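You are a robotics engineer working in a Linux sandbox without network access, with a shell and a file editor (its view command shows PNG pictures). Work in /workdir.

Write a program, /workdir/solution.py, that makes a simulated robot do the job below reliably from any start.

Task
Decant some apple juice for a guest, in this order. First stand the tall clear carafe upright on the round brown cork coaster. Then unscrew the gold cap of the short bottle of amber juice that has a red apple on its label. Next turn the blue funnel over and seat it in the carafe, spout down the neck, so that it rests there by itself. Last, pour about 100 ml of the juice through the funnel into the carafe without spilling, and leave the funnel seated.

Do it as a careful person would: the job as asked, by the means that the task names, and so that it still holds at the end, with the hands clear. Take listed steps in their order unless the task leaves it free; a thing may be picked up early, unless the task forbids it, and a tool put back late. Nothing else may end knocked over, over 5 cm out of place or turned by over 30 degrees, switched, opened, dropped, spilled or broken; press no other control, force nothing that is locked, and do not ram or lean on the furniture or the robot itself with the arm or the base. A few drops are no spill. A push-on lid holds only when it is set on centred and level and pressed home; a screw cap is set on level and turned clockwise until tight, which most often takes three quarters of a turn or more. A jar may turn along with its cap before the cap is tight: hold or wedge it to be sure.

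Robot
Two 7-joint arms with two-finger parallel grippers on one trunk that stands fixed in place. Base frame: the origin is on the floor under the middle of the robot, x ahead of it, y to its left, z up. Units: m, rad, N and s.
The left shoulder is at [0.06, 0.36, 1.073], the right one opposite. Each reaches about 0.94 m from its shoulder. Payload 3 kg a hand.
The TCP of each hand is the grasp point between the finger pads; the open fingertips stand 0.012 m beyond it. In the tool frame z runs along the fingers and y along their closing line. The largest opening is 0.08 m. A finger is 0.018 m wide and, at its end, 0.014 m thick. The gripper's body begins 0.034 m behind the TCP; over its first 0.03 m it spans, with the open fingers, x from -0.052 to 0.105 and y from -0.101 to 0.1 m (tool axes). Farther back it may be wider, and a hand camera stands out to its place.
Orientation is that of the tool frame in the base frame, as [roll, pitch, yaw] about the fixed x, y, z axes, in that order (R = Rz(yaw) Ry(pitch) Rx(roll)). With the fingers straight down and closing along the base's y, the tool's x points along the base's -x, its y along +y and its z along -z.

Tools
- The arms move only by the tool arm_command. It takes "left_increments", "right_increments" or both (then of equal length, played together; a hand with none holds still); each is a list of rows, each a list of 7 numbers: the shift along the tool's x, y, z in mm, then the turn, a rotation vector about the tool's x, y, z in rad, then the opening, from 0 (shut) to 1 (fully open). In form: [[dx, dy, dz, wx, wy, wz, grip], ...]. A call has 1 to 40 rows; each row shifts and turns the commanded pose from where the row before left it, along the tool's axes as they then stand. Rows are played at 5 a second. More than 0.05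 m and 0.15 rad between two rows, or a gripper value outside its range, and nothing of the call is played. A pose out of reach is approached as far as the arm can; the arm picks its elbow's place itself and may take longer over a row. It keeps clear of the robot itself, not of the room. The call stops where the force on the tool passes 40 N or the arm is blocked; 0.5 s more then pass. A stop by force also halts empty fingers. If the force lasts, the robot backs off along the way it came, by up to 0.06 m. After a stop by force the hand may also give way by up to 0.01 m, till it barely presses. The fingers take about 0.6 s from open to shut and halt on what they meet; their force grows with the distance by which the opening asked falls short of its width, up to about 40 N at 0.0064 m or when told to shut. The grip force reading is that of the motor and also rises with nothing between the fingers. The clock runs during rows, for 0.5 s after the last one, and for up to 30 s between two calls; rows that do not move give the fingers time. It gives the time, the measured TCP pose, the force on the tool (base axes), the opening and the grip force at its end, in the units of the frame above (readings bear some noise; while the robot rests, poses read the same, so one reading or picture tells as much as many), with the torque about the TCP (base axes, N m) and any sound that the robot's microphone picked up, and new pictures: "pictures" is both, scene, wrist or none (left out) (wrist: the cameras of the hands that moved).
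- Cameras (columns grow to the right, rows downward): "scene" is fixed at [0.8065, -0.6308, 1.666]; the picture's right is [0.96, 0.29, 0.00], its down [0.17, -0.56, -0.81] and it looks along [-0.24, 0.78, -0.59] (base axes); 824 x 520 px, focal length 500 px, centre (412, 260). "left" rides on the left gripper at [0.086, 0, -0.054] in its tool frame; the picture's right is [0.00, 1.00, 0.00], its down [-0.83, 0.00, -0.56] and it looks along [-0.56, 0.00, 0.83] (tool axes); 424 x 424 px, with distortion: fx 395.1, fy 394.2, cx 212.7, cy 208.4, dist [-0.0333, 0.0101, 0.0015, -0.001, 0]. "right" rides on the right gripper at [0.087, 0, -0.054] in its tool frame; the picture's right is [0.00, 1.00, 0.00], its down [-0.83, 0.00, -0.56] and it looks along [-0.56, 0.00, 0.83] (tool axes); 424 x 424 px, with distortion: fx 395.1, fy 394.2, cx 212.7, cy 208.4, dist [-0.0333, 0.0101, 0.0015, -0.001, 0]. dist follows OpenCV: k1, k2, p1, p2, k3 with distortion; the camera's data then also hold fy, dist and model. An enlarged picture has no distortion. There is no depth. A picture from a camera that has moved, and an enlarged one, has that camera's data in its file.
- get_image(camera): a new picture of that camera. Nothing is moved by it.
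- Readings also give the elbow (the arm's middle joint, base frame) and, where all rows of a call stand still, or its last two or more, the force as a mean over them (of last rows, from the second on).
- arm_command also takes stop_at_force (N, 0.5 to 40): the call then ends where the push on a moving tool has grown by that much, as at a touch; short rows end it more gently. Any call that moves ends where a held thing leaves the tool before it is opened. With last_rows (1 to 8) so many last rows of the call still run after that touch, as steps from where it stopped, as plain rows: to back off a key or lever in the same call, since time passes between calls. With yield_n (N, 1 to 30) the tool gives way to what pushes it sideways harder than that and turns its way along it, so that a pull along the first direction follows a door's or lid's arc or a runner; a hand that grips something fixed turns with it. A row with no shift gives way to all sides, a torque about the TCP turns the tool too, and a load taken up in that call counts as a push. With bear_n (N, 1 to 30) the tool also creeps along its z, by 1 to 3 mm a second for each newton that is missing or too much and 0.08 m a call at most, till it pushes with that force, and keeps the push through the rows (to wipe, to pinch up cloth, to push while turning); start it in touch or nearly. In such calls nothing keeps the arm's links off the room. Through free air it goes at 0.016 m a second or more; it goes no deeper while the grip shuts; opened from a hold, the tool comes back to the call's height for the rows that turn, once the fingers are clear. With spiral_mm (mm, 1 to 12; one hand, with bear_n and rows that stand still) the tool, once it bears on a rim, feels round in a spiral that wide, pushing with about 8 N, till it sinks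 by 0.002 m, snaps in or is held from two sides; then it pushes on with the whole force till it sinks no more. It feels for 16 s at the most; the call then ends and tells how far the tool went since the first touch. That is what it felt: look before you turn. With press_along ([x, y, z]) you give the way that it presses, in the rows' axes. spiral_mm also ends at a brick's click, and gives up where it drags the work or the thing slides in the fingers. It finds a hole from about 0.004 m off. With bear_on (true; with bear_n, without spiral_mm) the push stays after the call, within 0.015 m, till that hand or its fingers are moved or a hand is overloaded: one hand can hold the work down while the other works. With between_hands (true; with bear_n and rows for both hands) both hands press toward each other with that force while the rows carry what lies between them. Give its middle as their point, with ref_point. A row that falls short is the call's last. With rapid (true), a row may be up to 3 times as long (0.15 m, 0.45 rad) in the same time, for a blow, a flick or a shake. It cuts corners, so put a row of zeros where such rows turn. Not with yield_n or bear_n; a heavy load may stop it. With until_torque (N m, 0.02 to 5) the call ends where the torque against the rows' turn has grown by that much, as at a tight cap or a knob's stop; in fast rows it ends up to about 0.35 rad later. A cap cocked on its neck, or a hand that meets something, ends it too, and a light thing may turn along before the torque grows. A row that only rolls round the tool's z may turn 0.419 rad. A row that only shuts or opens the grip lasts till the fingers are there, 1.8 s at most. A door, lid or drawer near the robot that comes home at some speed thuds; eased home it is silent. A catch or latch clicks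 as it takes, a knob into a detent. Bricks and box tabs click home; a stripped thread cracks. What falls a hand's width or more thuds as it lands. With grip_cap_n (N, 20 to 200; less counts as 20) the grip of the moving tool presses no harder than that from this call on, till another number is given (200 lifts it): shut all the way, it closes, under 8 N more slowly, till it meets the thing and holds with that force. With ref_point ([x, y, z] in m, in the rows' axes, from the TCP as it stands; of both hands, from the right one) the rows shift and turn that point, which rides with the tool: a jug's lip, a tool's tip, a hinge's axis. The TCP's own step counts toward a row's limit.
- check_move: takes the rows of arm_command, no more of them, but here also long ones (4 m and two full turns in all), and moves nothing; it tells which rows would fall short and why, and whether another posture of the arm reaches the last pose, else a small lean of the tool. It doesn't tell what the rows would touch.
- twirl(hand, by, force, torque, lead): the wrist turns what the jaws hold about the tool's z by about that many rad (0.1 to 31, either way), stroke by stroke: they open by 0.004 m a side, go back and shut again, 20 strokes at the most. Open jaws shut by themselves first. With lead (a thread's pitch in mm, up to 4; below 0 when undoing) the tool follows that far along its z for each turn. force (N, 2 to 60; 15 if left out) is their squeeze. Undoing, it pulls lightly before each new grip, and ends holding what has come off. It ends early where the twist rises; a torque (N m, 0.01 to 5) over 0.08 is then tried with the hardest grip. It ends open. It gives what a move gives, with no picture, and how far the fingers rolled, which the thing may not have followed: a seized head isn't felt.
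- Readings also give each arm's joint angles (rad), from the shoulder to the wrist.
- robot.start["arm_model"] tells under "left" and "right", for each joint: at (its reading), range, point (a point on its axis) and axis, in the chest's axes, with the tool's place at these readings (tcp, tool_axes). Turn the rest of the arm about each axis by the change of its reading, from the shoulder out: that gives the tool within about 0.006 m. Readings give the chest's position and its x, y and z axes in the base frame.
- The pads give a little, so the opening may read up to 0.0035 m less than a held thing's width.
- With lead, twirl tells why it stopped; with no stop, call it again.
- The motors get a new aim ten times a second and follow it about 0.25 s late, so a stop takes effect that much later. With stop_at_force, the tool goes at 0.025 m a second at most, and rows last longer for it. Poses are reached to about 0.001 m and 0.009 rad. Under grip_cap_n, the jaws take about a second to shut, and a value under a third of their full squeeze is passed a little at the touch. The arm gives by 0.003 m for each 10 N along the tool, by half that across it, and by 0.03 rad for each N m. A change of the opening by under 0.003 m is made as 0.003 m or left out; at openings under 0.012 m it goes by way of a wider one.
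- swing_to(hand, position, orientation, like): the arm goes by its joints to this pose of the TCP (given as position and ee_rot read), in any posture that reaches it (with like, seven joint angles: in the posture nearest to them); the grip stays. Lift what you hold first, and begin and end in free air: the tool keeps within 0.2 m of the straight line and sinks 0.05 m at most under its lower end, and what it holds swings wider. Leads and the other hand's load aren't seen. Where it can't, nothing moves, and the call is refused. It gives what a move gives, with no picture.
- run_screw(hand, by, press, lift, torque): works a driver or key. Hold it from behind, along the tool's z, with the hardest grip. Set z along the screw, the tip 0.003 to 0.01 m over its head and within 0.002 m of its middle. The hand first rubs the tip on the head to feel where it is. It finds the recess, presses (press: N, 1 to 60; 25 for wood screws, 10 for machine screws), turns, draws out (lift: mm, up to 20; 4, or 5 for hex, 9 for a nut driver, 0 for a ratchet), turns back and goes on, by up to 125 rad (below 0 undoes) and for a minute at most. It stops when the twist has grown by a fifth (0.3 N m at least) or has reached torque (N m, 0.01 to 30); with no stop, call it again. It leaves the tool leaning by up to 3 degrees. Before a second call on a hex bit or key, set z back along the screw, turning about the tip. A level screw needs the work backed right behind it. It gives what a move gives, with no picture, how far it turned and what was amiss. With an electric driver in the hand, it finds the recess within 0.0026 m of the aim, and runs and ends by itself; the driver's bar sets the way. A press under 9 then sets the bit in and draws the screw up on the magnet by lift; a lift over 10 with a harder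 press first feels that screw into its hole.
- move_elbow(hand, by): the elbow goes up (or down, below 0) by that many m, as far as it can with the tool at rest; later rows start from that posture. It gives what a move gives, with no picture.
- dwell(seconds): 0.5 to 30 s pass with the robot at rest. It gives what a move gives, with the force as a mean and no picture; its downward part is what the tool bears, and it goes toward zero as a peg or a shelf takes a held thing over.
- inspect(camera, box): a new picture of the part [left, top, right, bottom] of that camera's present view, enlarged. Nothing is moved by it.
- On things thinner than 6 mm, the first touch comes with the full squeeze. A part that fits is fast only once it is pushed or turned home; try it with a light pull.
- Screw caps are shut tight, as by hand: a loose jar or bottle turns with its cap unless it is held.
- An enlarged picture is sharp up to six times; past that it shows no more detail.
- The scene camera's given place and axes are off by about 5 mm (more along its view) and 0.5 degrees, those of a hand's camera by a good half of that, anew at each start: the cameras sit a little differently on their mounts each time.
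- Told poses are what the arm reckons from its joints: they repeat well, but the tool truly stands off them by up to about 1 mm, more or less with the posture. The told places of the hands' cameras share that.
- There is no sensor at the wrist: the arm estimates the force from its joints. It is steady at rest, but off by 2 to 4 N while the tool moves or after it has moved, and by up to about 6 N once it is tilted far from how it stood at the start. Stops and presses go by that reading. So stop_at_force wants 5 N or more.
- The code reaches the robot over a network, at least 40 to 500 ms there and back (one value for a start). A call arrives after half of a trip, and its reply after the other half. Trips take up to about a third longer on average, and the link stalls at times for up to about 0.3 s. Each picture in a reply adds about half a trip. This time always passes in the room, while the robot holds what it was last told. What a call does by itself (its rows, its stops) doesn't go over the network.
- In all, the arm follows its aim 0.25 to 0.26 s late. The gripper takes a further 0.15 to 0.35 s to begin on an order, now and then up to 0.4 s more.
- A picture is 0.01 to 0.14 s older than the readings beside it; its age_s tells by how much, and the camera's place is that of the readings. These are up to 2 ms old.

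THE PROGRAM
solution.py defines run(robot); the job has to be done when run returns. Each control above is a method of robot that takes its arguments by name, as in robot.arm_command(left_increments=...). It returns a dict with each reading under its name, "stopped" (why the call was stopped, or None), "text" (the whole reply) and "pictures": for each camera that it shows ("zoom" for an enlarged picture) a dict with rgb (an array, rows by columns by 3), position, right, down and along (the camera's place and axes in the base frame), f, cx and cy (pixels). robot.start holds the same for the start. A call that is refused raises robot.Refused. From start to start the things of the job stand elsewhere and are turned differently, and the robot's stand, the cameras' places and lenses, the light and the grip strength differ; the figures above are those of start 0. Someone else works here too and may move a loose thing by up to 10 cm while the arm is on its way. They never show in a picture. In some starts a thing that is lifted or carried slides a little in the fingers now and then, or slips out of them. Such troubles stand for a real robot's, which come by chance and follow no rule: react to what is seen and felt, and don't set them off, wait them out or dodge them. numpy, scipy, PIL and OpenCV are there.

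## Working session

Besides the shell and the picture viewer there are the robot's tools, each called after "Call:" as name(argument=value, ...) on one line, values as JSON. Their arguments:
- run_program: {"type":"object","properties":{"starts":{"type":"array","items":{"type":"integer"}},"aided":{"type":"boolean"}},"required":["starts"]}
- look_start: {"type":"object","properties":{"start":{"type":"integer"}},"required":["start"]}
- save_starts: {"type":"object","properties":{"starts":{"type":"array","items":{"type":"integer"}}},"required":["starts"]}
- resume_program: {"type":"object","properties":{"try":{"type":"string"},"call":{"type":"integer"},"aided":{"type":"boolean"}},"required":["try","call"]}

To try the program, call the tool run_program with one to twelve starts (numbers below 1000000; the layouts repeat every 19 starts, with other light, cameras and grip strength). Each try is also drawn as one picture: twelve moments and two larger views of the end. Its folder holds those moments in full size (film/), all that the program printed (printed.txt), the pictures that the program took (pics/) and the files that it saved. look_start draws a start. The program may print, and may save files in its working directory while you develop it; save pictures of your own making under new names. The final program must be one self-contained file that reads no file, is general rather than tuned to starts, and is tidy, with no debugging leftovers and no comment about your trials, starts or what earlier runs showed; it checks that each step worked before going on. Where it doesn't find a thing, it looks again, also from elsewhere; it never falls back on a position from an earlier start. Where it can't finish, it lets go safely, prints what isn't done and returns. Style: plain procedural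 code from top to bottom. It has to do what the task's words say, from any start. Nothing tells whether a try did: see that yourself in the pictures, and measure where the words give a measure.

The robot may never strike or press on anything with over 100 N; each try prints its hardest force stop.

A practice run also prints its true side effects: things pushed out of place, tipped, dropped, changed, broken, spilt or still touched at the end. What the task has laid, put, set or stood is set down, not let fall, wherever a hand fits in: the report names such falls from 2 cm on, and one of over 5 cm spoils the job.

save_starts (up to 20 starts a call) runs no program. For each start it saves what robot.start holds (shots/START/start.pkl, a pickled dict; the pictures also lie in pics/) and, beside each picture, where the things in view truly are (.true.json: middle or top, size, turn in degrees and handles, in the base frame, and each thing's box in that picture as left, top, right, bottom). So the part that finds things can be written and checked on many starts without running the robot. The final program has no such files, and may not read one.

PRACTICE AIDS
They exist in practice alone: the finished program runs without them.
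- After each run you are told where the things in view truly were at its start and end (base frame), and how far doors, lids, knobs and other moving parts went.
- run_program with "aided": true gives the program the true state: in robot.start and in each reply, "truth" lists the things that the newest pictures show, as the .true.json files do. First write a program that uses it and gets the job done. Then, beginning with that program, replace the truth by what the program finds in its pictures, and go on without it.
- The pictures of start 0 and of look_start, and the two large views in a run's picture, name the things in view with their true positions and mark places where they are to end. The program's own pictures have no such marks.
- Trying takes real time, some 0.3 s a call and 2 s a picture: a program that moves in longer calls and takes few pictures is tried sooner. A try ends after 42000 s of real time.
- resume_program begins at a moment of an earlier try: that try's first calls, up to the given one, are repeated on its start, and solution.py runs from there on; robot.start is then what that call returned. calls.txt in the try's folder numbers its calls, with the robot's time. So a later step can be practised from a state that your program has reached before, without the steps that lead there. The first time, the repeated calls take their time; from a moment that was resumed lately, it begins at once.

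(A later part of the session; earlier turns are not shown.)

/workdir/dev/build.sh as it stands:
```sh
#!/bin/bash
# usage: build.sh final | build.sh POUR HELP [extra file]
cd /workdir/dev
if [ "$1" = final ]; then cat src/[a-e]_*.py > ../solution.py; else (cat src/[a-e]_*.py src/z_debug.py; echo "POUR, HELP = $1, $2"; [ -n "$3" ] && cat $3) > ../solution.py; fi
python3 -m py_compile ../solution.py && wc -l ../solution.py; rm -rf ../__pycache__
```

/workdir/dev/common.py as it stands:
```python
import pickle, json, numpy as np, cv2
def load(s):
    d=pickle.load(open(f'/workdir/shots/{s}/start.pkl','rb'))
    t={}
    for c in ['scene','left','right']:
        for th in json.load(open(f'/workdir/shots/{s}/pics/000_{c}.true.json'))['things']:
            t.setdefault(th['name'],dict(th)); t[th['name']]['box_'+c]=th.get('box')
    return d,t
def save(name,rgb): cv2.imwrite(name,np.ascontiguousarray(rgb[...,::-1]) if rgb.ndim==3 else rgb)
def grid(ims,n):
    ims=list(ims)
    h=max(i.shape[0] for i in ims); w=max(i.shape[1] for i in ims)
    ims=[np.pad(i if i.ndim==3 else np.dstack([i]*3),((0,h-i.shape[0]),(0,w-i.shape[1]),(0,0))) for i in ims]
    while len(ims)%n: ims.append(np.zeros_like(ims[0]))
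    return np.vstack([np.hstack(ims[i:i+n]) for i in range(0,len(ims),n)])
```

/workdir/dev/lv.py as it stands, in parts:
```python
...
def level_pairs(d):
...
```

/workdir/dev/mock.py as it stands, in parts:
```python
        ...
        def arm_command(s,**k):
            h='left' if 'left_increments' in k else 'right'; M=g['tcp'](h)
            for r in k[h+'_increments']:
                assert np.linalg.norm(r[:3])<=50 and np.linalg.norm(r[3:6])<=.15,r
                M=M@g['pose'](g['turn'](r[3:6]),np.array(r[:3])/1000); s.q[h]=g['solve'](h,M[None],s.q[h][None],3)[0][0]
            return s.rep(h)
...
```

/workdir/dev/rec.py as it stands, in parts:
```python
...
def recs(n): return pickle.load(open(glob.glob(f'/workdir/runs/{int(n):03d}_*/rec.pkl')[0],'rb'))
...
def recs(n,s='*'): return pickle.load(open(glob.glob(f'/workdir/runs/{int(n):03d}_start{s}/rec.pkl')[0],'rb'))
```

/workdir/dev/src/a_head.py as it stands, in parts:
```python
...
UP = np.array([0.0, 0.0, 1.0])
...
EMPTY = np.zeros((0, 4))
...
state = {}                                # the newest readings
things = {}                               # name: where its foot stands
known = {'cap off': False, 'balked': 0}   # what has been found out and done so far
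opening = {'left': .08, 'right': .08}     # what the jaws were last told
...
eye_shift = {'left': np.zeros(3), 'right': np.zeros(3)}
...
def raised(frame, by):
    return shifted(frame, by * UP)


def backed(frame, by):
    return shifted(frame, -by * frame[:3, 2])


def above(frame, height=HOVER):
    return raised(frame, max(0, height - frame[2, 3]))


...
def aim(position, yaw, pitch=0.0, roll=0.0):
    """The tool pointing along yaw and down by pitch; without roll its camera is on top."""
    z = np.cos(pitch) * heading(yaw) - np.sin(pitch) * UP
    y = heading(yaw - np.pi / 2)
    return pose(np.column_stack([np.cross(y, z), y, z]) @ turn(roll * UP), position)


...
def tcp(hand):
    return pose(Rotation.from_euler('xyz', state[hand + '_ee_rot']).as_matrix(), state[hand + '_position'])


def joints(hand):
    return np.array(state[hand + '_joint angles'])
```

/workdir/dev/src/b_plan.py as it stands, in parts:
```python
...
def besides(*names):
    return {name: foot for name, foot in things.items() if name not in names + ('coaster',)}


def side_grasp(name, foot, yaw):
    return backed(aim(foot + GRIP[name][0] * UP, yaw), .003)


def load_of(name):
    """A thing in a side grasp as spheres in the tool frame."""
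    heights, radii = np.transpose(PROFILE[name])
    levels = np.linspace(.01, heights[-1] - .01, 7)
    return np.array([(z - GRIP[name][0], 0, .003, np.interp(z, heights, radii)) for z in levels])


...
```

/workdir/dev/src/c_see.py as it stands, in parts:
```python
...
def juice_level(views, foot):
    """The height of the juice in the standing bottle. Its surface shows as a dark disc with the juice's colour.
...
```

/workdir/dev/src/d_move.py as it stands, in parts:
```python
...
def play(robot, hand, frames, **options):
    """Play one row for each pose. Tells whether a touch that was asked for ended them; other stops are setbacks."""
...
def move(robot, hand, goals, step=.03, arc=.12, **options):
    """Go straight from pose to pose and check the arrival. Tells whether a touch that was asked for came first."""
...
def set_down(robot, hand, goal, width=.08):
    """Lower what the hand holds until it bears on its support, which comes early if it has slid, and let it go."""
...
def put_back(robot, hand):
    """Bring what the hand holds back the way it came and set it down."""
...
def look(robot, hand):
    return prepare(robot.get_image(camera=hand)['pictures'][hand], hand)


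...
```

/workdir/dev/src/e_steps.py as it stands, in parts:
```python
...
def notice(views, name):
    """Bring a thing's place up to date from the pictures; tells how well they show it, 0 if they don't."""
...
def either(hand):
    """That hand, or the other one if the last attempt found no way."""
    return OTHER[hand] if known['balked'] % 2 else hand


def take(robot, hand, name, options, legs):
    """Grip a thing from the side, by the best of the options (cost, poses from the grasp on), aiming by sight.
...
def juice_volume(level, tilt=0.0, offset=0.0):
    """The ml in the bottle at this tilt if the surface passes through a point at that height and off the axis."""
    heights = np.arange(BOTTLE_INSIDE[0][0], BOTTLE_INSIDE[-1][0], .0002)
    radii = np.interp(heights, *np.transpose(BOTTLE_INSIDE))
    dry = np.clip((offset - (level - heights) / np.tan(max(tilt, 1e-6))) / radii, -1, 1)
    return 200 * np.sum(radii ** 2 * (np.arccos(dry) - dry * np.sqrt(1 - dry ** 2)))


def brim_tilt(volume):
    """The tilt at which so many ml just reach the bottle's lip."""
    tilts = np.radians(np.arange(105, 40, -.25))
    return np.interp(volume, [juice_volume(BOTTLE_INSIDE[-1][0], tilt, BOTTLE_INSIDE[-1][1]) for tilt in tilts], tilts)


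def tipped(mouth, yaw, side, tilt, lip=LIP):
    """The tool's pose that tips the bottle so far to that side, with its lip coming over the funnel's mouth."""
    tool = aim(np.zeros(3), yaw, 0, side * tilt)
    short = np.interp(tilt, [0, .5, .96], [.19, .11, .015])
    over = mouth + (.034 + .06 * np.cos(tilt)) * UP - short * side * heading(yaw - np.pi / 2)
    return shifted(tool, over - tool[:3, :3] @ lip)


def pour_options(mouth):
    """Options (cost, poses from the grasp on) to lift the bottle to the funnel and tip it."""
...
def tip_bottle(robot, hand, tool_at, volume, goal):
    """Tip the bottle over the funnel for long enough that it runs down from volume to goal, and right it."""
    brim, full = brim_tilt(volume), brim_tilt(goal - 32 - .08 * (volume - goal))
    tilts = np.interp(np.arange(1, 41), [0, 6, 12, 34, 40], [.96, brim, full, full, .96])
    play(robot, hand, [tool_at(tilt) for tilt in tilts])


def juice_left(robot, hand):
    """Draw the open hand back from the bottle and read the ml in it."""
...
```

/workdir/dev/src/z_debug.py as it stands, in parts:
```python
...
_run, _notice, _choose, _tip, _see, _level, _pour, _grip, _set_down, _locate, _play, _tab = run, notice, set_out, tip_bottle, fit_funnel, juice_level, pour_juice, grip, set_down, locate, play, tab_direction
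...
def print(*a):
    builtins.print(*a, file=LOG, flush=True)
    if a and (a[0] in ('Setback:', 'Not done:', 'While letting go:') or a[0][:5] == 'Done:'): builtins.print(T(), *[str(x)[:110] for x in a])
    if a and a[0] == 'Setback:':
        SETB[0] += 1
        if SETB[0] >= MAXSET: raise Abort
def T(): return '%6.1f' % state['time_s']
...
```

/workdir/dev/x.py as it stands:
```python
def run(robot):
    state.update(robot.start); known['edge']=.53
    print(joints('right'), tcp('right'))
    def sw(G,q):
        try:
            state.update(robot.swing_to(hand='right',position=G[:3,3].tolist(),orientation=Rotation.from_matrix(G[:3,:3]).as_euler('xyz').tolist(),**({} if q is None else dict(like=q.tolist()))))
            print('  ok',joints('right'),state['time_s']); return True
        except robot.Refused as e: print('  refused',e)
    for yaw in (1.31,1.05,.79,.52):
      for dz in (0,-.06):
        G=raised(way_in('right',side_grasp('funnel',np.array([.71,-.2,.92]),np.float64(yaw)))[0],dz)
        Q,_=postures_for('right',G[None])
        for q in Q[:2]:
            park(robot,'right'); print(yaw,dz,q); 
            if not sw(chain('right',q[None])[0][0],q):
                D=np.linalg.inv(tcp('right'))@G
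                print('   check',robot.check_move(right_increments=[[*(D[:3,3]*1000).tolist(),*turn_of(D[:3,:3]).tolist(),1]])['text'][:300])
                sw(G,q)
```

View /tmp/lv.png

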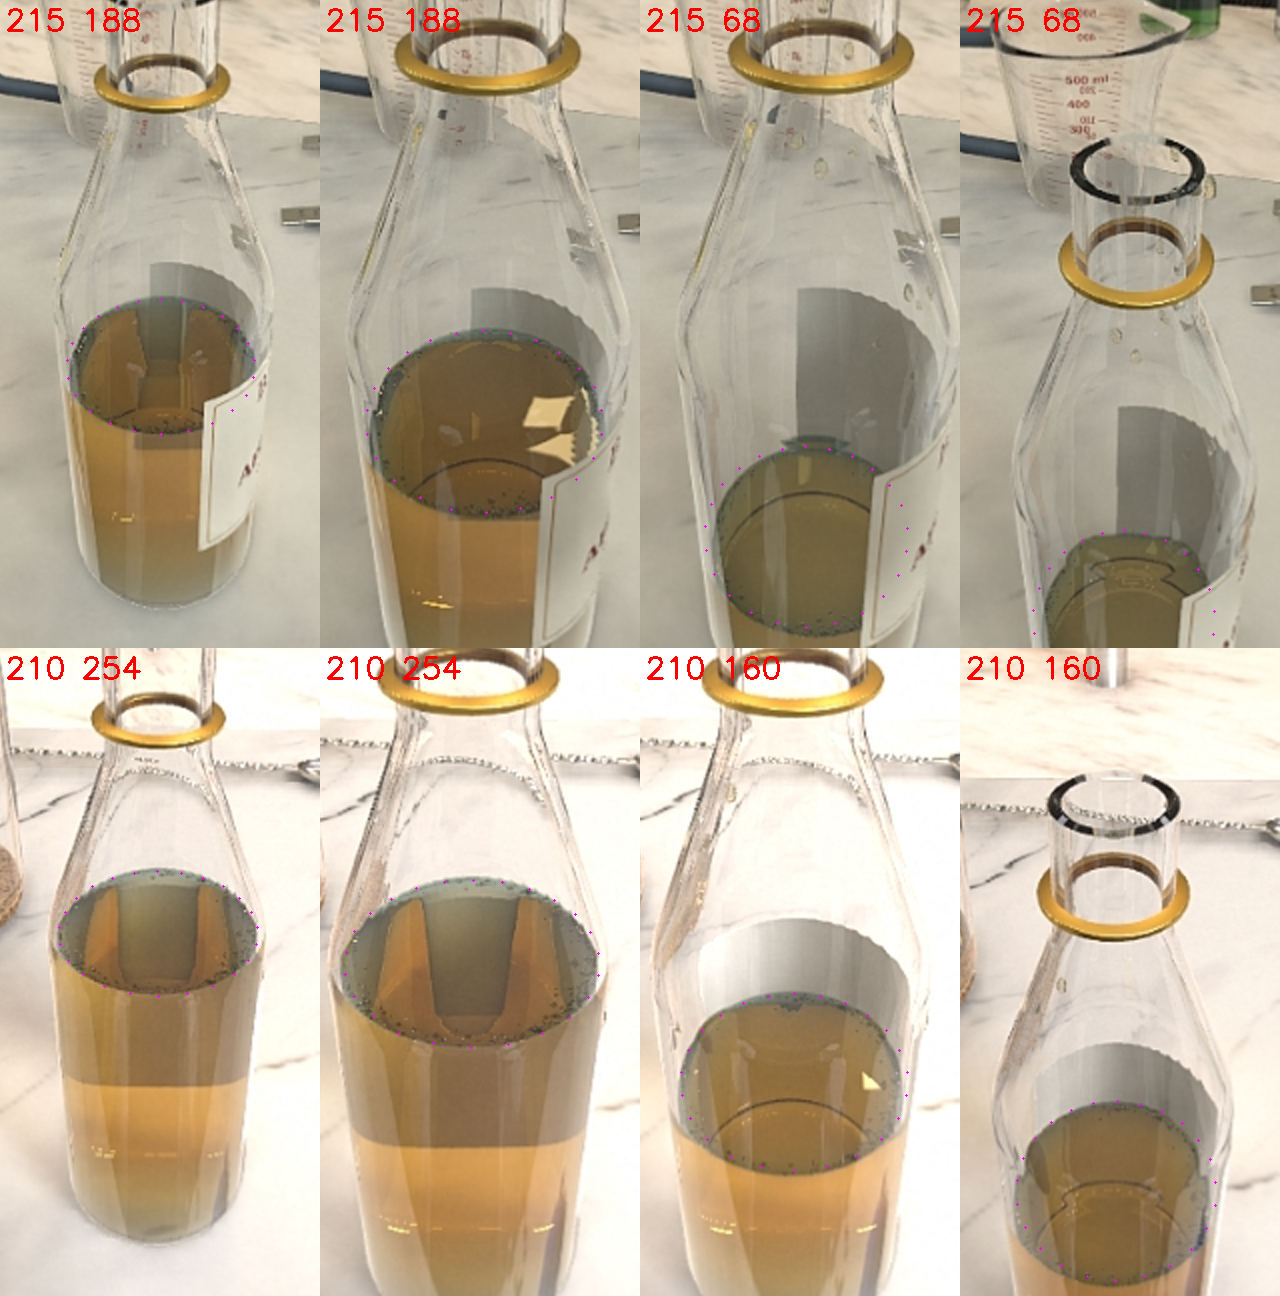

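```bash
cd /workdir/dev; python lv.py 39 0.33 207 208 209 210 211 212 213 214 215 216 217 218 | sed 's/np.float64//g'; for f in ../runs/029_*; do echo $(basename $f) $(grep -E " level | lip " $f/log.txt | awk '{if($2=="level") printf "%s ml, ", $(NF-1); else printf "lip %s %s %s, ", $4,$5,$6}'); done; grep -n -A6 "def tip_bottle" ../runs/029_start100/solution.py | head -8
```

```text
207 ['200_right.png', '202_right.png'] 0.1 [(0.1), (0.1)] 233
207 ['224_right.png', '226_right.png'] 0.0555 [(0.0565), (0.0535)] 125
  poured 108
208 ['168_left.png', '170_left.png'] 0.102 [(0.102), (0.102)] 238
208 ['192_left.png', '194_left.png'] 0.06 [(0.0605), (0.0595)] 136
  poured 102
209 ['192_left.png', '194_left.png'] 0.1035 [(0.104), (0.103)] 242
209 ['216_left.png', '218_left.png'] 0.0615 [(0.062), (0.0605)] 140
  poured 102
210 ['197_right.png', '199_right.png'] 0.1085 [(0.1085), (0.1085)] 254
210 ['221_right.png', '223_right.png'] 0.07 [(0.0705), (0.0695)] 160
  poured 93
211 ['205_left.png', '207_left.png'] 0.099 [(0.099), (0.099)] 231
211 ['228_left.png', '230_left.png'] 0.057 [(0.0575), (0.0555)] 129
  poured 102
212 ['203_left.png', '205_left.png'] 0.08 [(0.08), (0.0795)] 185
212 ['227_left.png', '229_left.png'] 0.04 [(0.0395), (0.0415)] 88
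  poured 97
213 ['198_left.png', '200_left.png'] 0.1005 [(0.101), (0.1005)] 235
213 ['222_left.png', '224_left.png'] 0.057 [(0.0575), (0.0555)] 129
  poured 106
214 ['196_left.png', '198_left.png'] 0.0815 [(0.0815), (0.0815)] 188
214 ['220_left.png', '222_left.png'] 0.039 [(0.041), (0.038)] 85
  poured 103
215 ['200_left.png', '202_left.png'] 0.0815 [(0.082), (0.081)] 188
215 ['224_left.png', '226_left.png'] 0.032 [(0.031), (0.032)] 68
  poured 120
216 ['250_left.png', '252_left.png'] 0.093 [(0.093), (0.0925)] 216
216 ['272_left.png', '275_left.png'] 0.0505 [(0.0515), (0.05)] 113
  poured 103
217 ['242_left.png', '244_left.png'] 0.095 [(0.0955), (0.0945)] 221
217 ['265_left.png', '267_left.png'] 0.0535 [(0.0545), (0.052)] 120
  poured 101
218 ['165_left.png', '167_left.png'] 0.1025 [(0.102), (0.1025)] 239
218 ['189_left.png', '191_left.png'] 0.059 [(0.0595), (0.0575)] 134
  poured 106
029_start100 257 ml, lip [ 0.114 -0.002, lip [ 0.121 -0.002, 156 ml,
029_start101 242 ml, lip [0.113 0. 0.005], lip [0.108 0. 0.008], 140 ml,
029_start102 199 ml, lip [0.113 0.002 0.005], lip [0.112 0. 0.005], 97 ml,
029_start103 199 ml, lip [ 0.105 -0.002, lip [0.105 0. 0.003], 89 ml,
029_start104 219 ml, 220 ml, lip [0.113 0.002 0.002], lip [0.112 0. 0.001], 110 ml,
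029_start105 238 ml, lip [ 0.113 0., lip [ 0.11 0., 141 ml,
029_start106 204 ml, lip [0.113 0.002 0.006], lip [0.116 0. 0.009], 117 ml, 117 ml, lip [0.113 0.002 0.007], lip [0.119 0. 0.005], 105 ml,
029_start107 191 ml, lip [ 0.107 -0.002, lip [0.111 0. 0.003], 82 ml,
029_start108 255 ml, lip [ 0.111 -0.002, lip [0.109 0. 0.006], 158 ml,
029_start109 263 ml, lip [0.11 0. 0.007], lip [0.107 0.002 0.01, 167 ml,
029_start110 248 ml, 248 ml, 248 ml, lip [ 0.113 -0.002, lip [0.109 0. 0., 139 ml,
029_start111 237 ml, lip [ 0.112 -0.002, lip [0.108 0. 0.003], 135 ml,
1142:def tip_bottle(robot, hand, tool_at, volume, goal):
1143-    """Tip the bottle over the funnel for long enough that it runs down from volume to goal, and right it."""
1144-    brim, full = brim_tilt(volume), brim_tilt(goal - 32 - .08 * (volume - goal))
1145-    tilts = [*np.linspace(.96, brim, 7)[1:], *np.linspace(brim, full, 7)[1:], *[full] * 22, *np.linspace(full, .96, 7)[1:]]
1146-    play(robot, hand, [tool_at(tilt) for tilt in tilts])
1147-
1148-
--
```

View /tmp/lv.png

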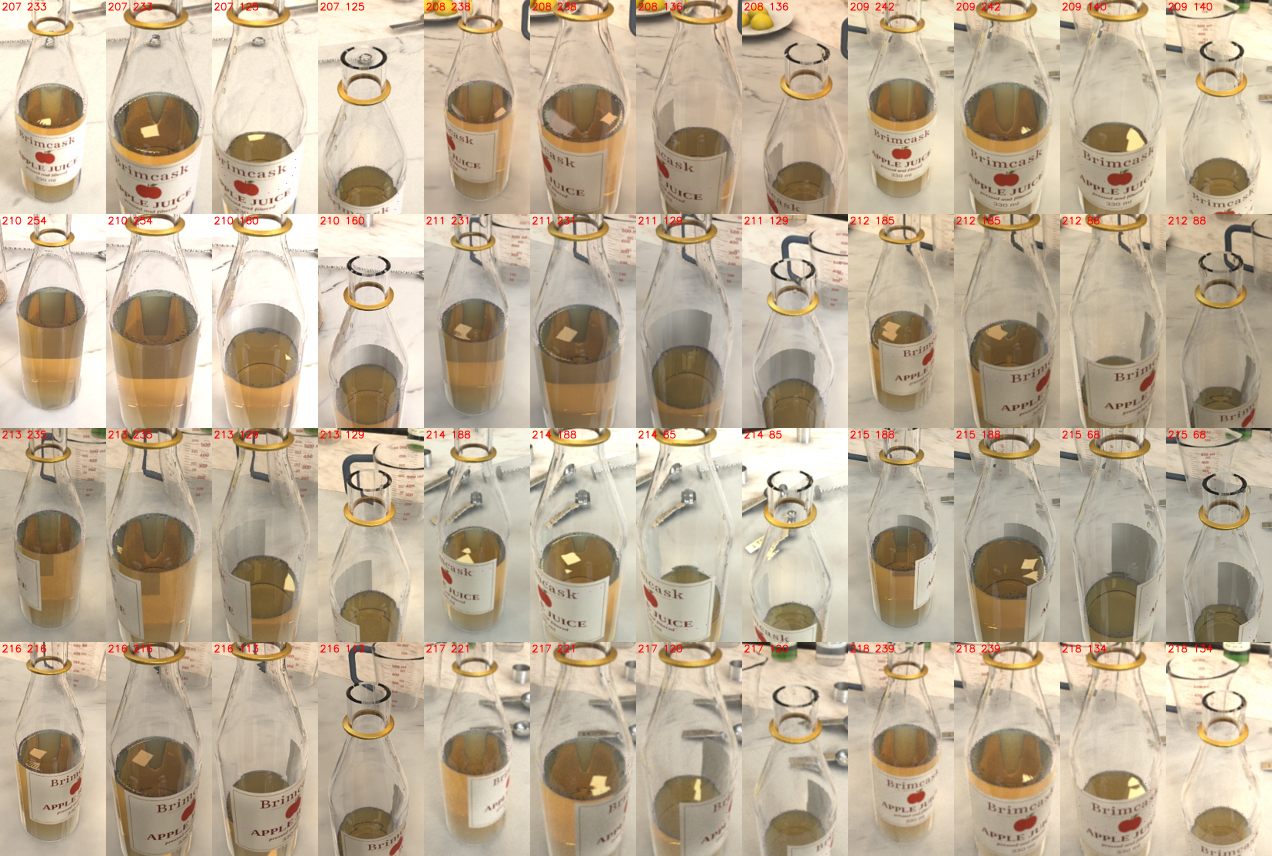

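```bash
cd /workdir/dev; for s in 207 208 209 210 211 212 213 214 215 216 217 218; do python3 - $s <<'E'
import sys
L=[l.split() for l in open(f'/workdir/runs/039_start{sys.argv[1]}/calls.txt') if l[0].isdigit()]
g=[i for i,l in enumerate(L) if l[3]=='get_image']; i=g[-5]
print(sys.argv[1],L[i][0],[round(float(L[k][1])-float(L[k-1][1]),1) for k in range(i-3,i+3)])
E
done; python - <<'E'
from rec import *
for v in (260,230,200,185,160,130,100,85,60,45,30): print(v, round(np.degrees(brim_tilt(v)),1))
E
python - <<'E'
from lv import *
ims=[]
for s,n in ((215,'209'),(214,'205'),(212,'212')):
    f=[f for f in sorted(glob.glob(f'/workdir/runs/039_start{s}/pics/*right.png'))][-3:-1]; print(f)
    ims.append(np.vstack([cv2.resize(np.array(Image.open(x).convert('RGB'))[80:320,130:400],None,fx=1.6,fy=1.6,interpolation=cv2.INTER_CUBIC)[::-1,::-1] for x in f]))
Image.fromarray(np.hstack(ims)).save('/tmp/p.png')
E
```

```text
207 178 [3.8, 0.0, 3.4, 0.0, 8.6, 4.0]
208 149 [4.6, 0.1, 3.2, 0.1, 8.7, 4.8]
209 169 [3.1, 0.1, 3.5, 0.1, 8.8, 3.2]
210 172 [4.9, 0.4, 3.8, 0.4, 9.1, 5.1]
211 181 [3.8, 0.2, 3.4, 0.1, 8.8, 4.1]
212 175 [4.2, 0.6, 3.7, 0.5, 9.3, 4.3]
213 172 [4.3, 0.5, 3.8, 0.5, 9.3, 4.4]
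214 173 [4.2, 0.0, 3.5, 0.0, 8.7, 4.4]
215 175 [4.0, 0.3, 3.7, 0.2, 9.3, 4.2]
216 222 [3.6, 0.3, 3.6, 0.3, 8.9, 3.8]
217 213 [4.0, 0.2, 3.5, 0.3, 8.9, 4.1]
218 146 [4.8, 0.1, 3.5, 0.2, 8.8, 4.9]
260 78.2
230 80.5
200 82.4
185 83.4
160 85.0
130 86.8
100 88.7
85 89.7
60 91.5
45 92.6
30 93.9
['/workdir/runs/039_start215/pics/207_right.png', '/workdir/runs/039_start215/pics/209_right.png']
['/workdir/runs/039_start214/pics/203_right.png', '/workdir/runs/039_start214/pics/205_right.png']
['/workdir/runs/039_start212/pics/210_right.png', '/workdir/runs/039_start212/pics/212_right.png']
```

View /tmp/p.png

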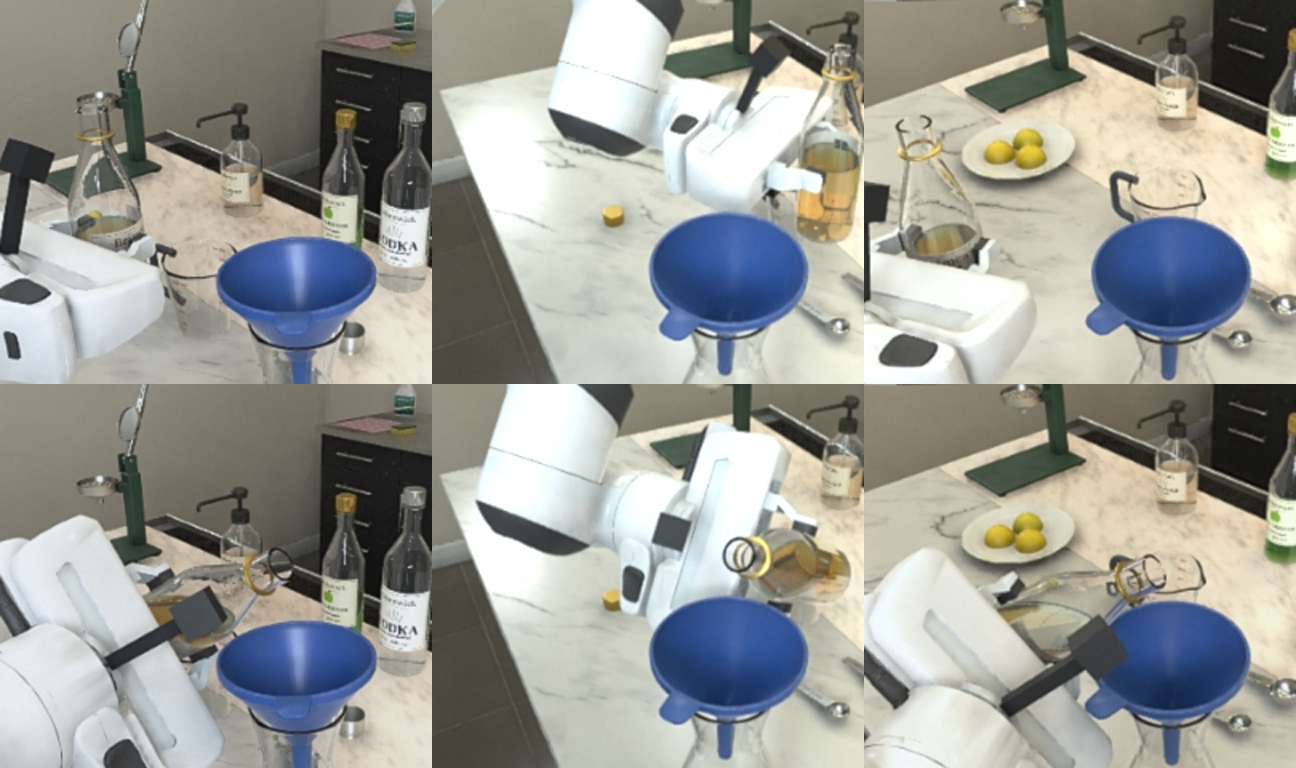

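```bash
cd /workdir/dev; cat > mkpour.py <<'E'
from lv import *
import warnings; warnings.simplefilter('ignore')
D={}
for s in range(207,219):
    d=f'/workdir/runs/039_start{s}'
    L=[l.split() for l in open(d+'/calls.txt') if l[0].isdigit()]; i=[i for i,l in enumerate(L) if l[3]=='get_image'][-5]
    (vs,foot,l),_=level_pairs(d); h='left' if 'left' in vs[0]['f'] else 'right'
    D[float(L[i][1])]=dict(s=s,hand=h,foot=foot.tolist(),vol=float(juice_volume(l)),yaw=float(np.arctan2(*vs[1]['tool'][1::-1,2])),shift=eye_shift[h].tolist())
open('pourdata.py','w').write('DATA = '+repr(D)+'''
def begin(robot):
    state.update(robot.start); d = DATA[min(DATA, key=lambda t: abs(t - state['time_s']))]
    h = d['hand']; opening[h] = 0; eye_shift[h] = np.array(d['shift']); known['cap off'] = True; known['edge'] = .5
    things['bottle'] = np.array(d['foot']); t = tcp(h); yaw = np.arctan2(*t[1::-1, 2]); side = np.sign(t[:3, 0] @ aim(0 * UP, yaw)[:3, 1])
    mouth = t[:3, 3] - tipped(0 * UP, yaw, side, .96)[:3, 3]
    return d, h, lambda tilt: tipped(mouth, yaw, side, tilt)
def finish(robot, d, h, at):
    g = side_grasp('bottle', things['bottle'], d['yaw'])
    move(robot, h, [at(.5), at(0), above(g, at(0)[2, 3])], step=.02); set_down(robot, h, g)
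    builtins.print(d['s'], 'from %.0f poured %.0f' % (d['vol'], d['vol'] - juice_left(robot, h)))
def tilt_now(h): return np.degrees(np.arccos(tcp(h)[2, 0]))
''')
E
python mkpour.py; cp pourdata.py res.py; cat >> res.py <<'E'
def _run(robot):
    d, h, at = begin(robot); volume = d['vol']; goal = volume - 100
    brim, full = brim_tilt(volume), brim_tilt(goal - 40)
    builtins.print(T(), 'at %.2f for %.2f; full %.2f' % (tilt_now(h), np.degrees(.96), np.degrees(full)))
    play(robot, h, [at(t) for t in np.interp(np.arange(1, 13), [0, 6, 12], [.96, brim, full])])
    builtins.print(T(), '%.2f' % tilt_now(h), joints(h), state[h + '_ft_force'], state[h + '_torque'])
    for k in range(2):
        state.update(robot.arm_command(**{h + '_increments': [[0] * 7] * 5}))
        builtins.print(T(), '%.2f' % tilt_now(h), joints(h), state[h + '_ft_force'], state[h + '_torque'])
    move(robot, h, [at(t) for t in np.linspace(full, .96, 7)[1:]], arc=.14)
    finish(robot, d, h, at)
E
./build.sh 1 0 res.py
```

```text
1350 ../solution.py
```

Call:
resume_program(try="039_start215", call=175)

```text
start 215: the program ran to its end; ended at 461 s after 19 calls; force stops 0; side effects: none; picture: runs/040_start215/film.png
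truly, at the start (base frame, m): carafe middle [0.645, -0.03, 1.045], turned -90.0 degrees; coaster middle [0.826, 0.065, 0.923], turned -140.0 degrees; apple juice bottle middle [0.64, 0.451, 1.016], turned 69.0 degrees; funnel middle [0.765, -0.16, 0.982], turned -90.0 degrees
truly, at the end (base frame, m): carafe middle [0.827, 0.064, 1.051], turned -90.0 degrees; coaster middle [0.826, 0.065, 0.923], turned -140.0 degrees; apple juice bottle middle [0.692, 0.298, 1.016], turned 30.0 degrees; funnel middle [0.82, 0.054, 1.154], turned -136.0 degrees
 415.5 at 54.71 for 55.00; full 92.32
 418.8 92.52 [ 0.356  0.218 -0.059  1.712 -2.07   0.649 -2.567] [-1.4, -0.2, -3.7] [0.02, 0.04, -0.07]
 420.6 92.52 [ 0.356  0.218 -0.059  1.712 -2.07   0.649 -2.567] [-1.4, -0.3, -3.0] [-0.02, 0.03, -0.06]
 422.4 92.52 [ 0.356  0.218 -0.059  1.712 -2.07   0.649 -2.567] [-1.3, -0.2, -2.9] [-0.02, 0.01, -0.07]
215 from 188 poured 115
```

Call:
resume_program(try="039_start212", call=175)

```text
start 212: the program ran to its end; ended at 490 s after 19 calls; force stops 0; side effects: none; picture: runs/041_start212/film.png
truly, at the start (base frame, m): carafe middle [0.595, -0.03, 1.045], turned -90.0 degrees; coaster middle [0.67, 0.136, 0.923], turned 145.0 degrees; apple juice bottle middle [0.727, 0.484, 1.016], turned 9.0 degrees; funnel middle [0.715, -0.16, 0.982], turned -90.0 degrees
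truly, at the end (base frame, m): carafe middle [0.668, 0.134, 1.051], turned -90.0 degrees; coaster middle [0.67, 0.136, 0.923], turned 145.0 degrees; apple juice bottle middle [0.642, 0.352, 1.016], turned -14.0 degrees; funnel middle [0.659, 0.135, 1.153], turned -178.0 degrees
 441.0 at 54.82 for 55.00; full 92.61
 444.6 92.52 [ 0.133 -0.314  0.291  2.337 -1.817  0.983 -2.615] [0.7, 1.4, -4.7] [0.01, -0.19, -0.32]
 446.5 92.86 [ 0.133 -0.314  0.291  2.335 -1.812  0.977 -2.627] [0.0, 1.6, -4.1] [0.02, 0.02, -0.28]
 448.5 92.86 [ 0.133 -0.314  0.291  2.335 -1.812  0.977 -2.627] [0.0, 1.6, -3.9] [0.01, 0.01, -0.28]
212 from 185 poured 112
```

Call:
resume_program(try="039_start210", call=172)

```text
start 210: the program ran to its end; ended at 465 s after 19 calls; force stops 0; side effects: none; picture: runs/042_start210/film.png
truly, at the start (base frame, m): carafe middle [0.595, -0.08, 1.045], turned -90.0 degrees; coaster middle [0.749, 0.059, 0.923], turned 171.0 degrees; apple juice bottle middle [0.622, 0.033, 1.016], turned 59.0 degrees; funnel middle [0.715, -0.21, 0.982], turned -90.0 degrees
truly, at the end (base frame, m): carafe middle [0.748, 0.056, 1.051], turned -50.0 degrees; coaster middle [0.749, 0.059, 0.923], turned 171.0 degrees; apple juice bottle middle [0.59, -0.06, 1.017], turned 60.0 degrees; funnel middle [0.738, 0.051, 1.154], turned -165.0 degrees
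 418.3 at 54.76 for 55.00; full 87.83
 421.8 88.11 [ 0.265  0.197  0.164  1.747 -2.26   0.562 -2.37 ] [5.6, 0.5, -0.3] [-0.18, 0.19, 0.1]
 423.7 87.99 [ 0.265  0.197  0.164  1.747 -2.26   0.564 -2.368] [5.6, 0.5, 0.2] [-0.17, 0.19, 0.13]
 425.6 87.99 [ 0.265  0.197  0.164  1.747 -2.26   0.564 -2.368] [5.6, 0.4, 0.4] [-0.17, 0.21, 0.13]
210 from 254 poured 100
```

```bash
cd /workdir/dev; python - <<'E'
from rec import *
print(recs(30,40)[54]['truth']['apple juice bottle'])
E
cp pourdata.py res.py; cat >> res.py <<'E'
def _run(robot):
    d, h, at0 = begin(robot); volume = d['vol']; goal = volume - 100
    at = lambda t: backed(at0(t), .1)
    move(robot, h, [at(.96), at(.8), at(.96)], step=.02, arc=.1)
    _tip(robot, h, at, volume, goal)
    move(robot, h, [at(.5)])
    finish(robot, d, h, at0)
E
./build.sh 1 0 res.py
```

```text
{'name': 'apple juice bottle', 'centre': [0.739, 0.251, 1.016], 'size': [0.06, 0.06, 0.193], 'yaw': 164.0, 'tilt': 0, 'foot_top_z': [0.92, 1.113]}
1346 ../solution.py
```

Call:
resume_program(try="039_start215", call=175)

```text
start 215: the program ran to its end; ended at 465 s after 18 calls; force stops 0; side effects: spilled 101 ml or g; something was spilt; picture: runs/043_start215/film.png
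truly, at the start (base frame, m): carafe middle [0.645, -0.03, 1.045], turned -90.0 degrees; coaster middle [0.826, 0.065, 0.923], turned -140.0 degrees; apple juice bottle middle [0.64, 0.451, 1.016], turned 69.0 degrees; funnel middle [0.765, -0.16, 0.982], turned -90.0 degrees
truly, at the end (base frame, m): carafe middle [0.827, 0.064, 1.051], turned -90.0 degrees; coaster middle [0.826, 0.065, 0.923], turned -140.0 degrees; apple juice bottle middle [0.692, 0.298, 1.016], turned 30.0 degrees; funnel middle [0.82, 0.054, 1.154], turned -136.0 degrees
215 from 188 poured 112
```

Call:
resume_program(try="039_start212", call=175)

```text
start 212: the program ran to its end; ended at 494 s after 18 calls; force stops 0; side effects: spilled 97 ml or g; something was spilt; picture: runs/044_start212/film.png
truly, at the start (base frame, m): carafe middle [0.595, -0.03, 1.045], turned -90.0 degrees; coaster middle [0.67, 0.136, 0.923], turned 145.0 degrees; apple juice bottle middle [0.727, 0.484, 1.016], turned 9.0 degrees; funnel middle [0.715, -0.16, 0.982], turned -90.0 degrees
truly, at the end (base frame, m): carafe middle [0.668, 0.134, 1.051], turned -90.0 degrees; coaster middle [0.67, 0.136, 0.923], turned 145.0 degrees; apple juice bottle middle [0.641, 0.352, 1.016], turned -15.0 degrees; funnel middle [0.659, 0.135, 1.153], turned -178.0 degrees
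212 from 185 poured 109
```

Call:
resume_program(try="039_start210", call=172)

```text
start 210: the program ran to its end; ended at 470 s after 18 calls; force stops 0; side effects: spilled 86 ml or g; something was spilt; picture: runs/045_start210/film.png
truly, at the start (base frame, m): carafe middle [0.595, -0.08, 1.045], turned -90.0 degrees; coaster middle [0.749, 0.059, 0.923], turned 171.0 degrees; apple juice bottle middle [0.622, 0.033, 1.016], turned 59.0 degrees; funnel middle [0.715, -0.21, 0.982], turned -90.0 degrees
truly, at the end (base frame, m): carafe middle [0.748, 0.056, 1.051], turned -50.0 degrees; coaster middle [0.749, 0.059, 0.923], turned 171.0 degrees; apple juice bottle middle [0.59, -0.059, 1.017], turned 60.0 degrees; funnel middle [0.738, 0.051, 1.154], turned -165.0 degrees
210 from 254 poured 92
```

```bash
cd /workdir/dev; cat > cal.py <<'E'
def left_to_do():
    return [(a, '') for done, a in ((known['cap off'], uncap_bottle), ('to pour' in known, spill)) if not done]
def spill(robot):
    hand = either('left' if things['bottle'][1] > things['coaster'][1] - .1 else 'right')
    mouth = things['coaster'] + .2955 * UP
    legs = [(besides('bottle'), load_of('bottle'))] * 3 + [(besides('bottle'), EMPTY)] * 4
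    way, views = take(robot, hand, 'bottle', list(pour_options(mouth)), legs)
    volume = juice_volume(juice_level(views, things['bottle'])); goal = volume - 100
    move(robot, hand, way[:3], step=.02)
    yaw, side = np.arctan2(*way[2][1::-1, 2]), np.sign(way[4][:3, 0] @ way[2][:3, 1])
    move(robot, hand, [tipped(mouth, yaw, side, tilt) for tilt in (0, .5, .96)], step=.02, arc=.1)
    t0, a0 = state['time_s'], np.degrees(np.arccos(tcp(hand)[2, 0])); known['to pour'] = 0
    tip_bottle(robot, hand, lambda tilt: tipped(mouth, yaw, side, tilt), volume, goal)
    t1 = state['time_s']
    put_back(robot, hand)
    grasp, views = side_grasp('bottle', things['bottle'], np.arctan2(*tcp(hand)[1::-1, 2])), []
    move(robot, hand, [backed(tcp(hand), .03)], step=.012)
    for back, height in ((.07, .01), (.11, .02), (.11, .08), (.07, .055), (.07, .1)):
        move(robot, hand, [raised(backed(grasp, back), height)], step=.015); views.append(look(robot, hand))
    notice(views[3:4], 'bottle')
    builtins.print('CAL', hand, side, 'from %.0f' % volume, 'a0 %.2f dt %.1f' % (a0, t1 - t0), [round(volume - juice_volume(_level([v], things['bottle']))) for v in views])
    raise Abort
E
./build.sh 1 0 cal.py
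```

```text
1349 ../solution.py
```

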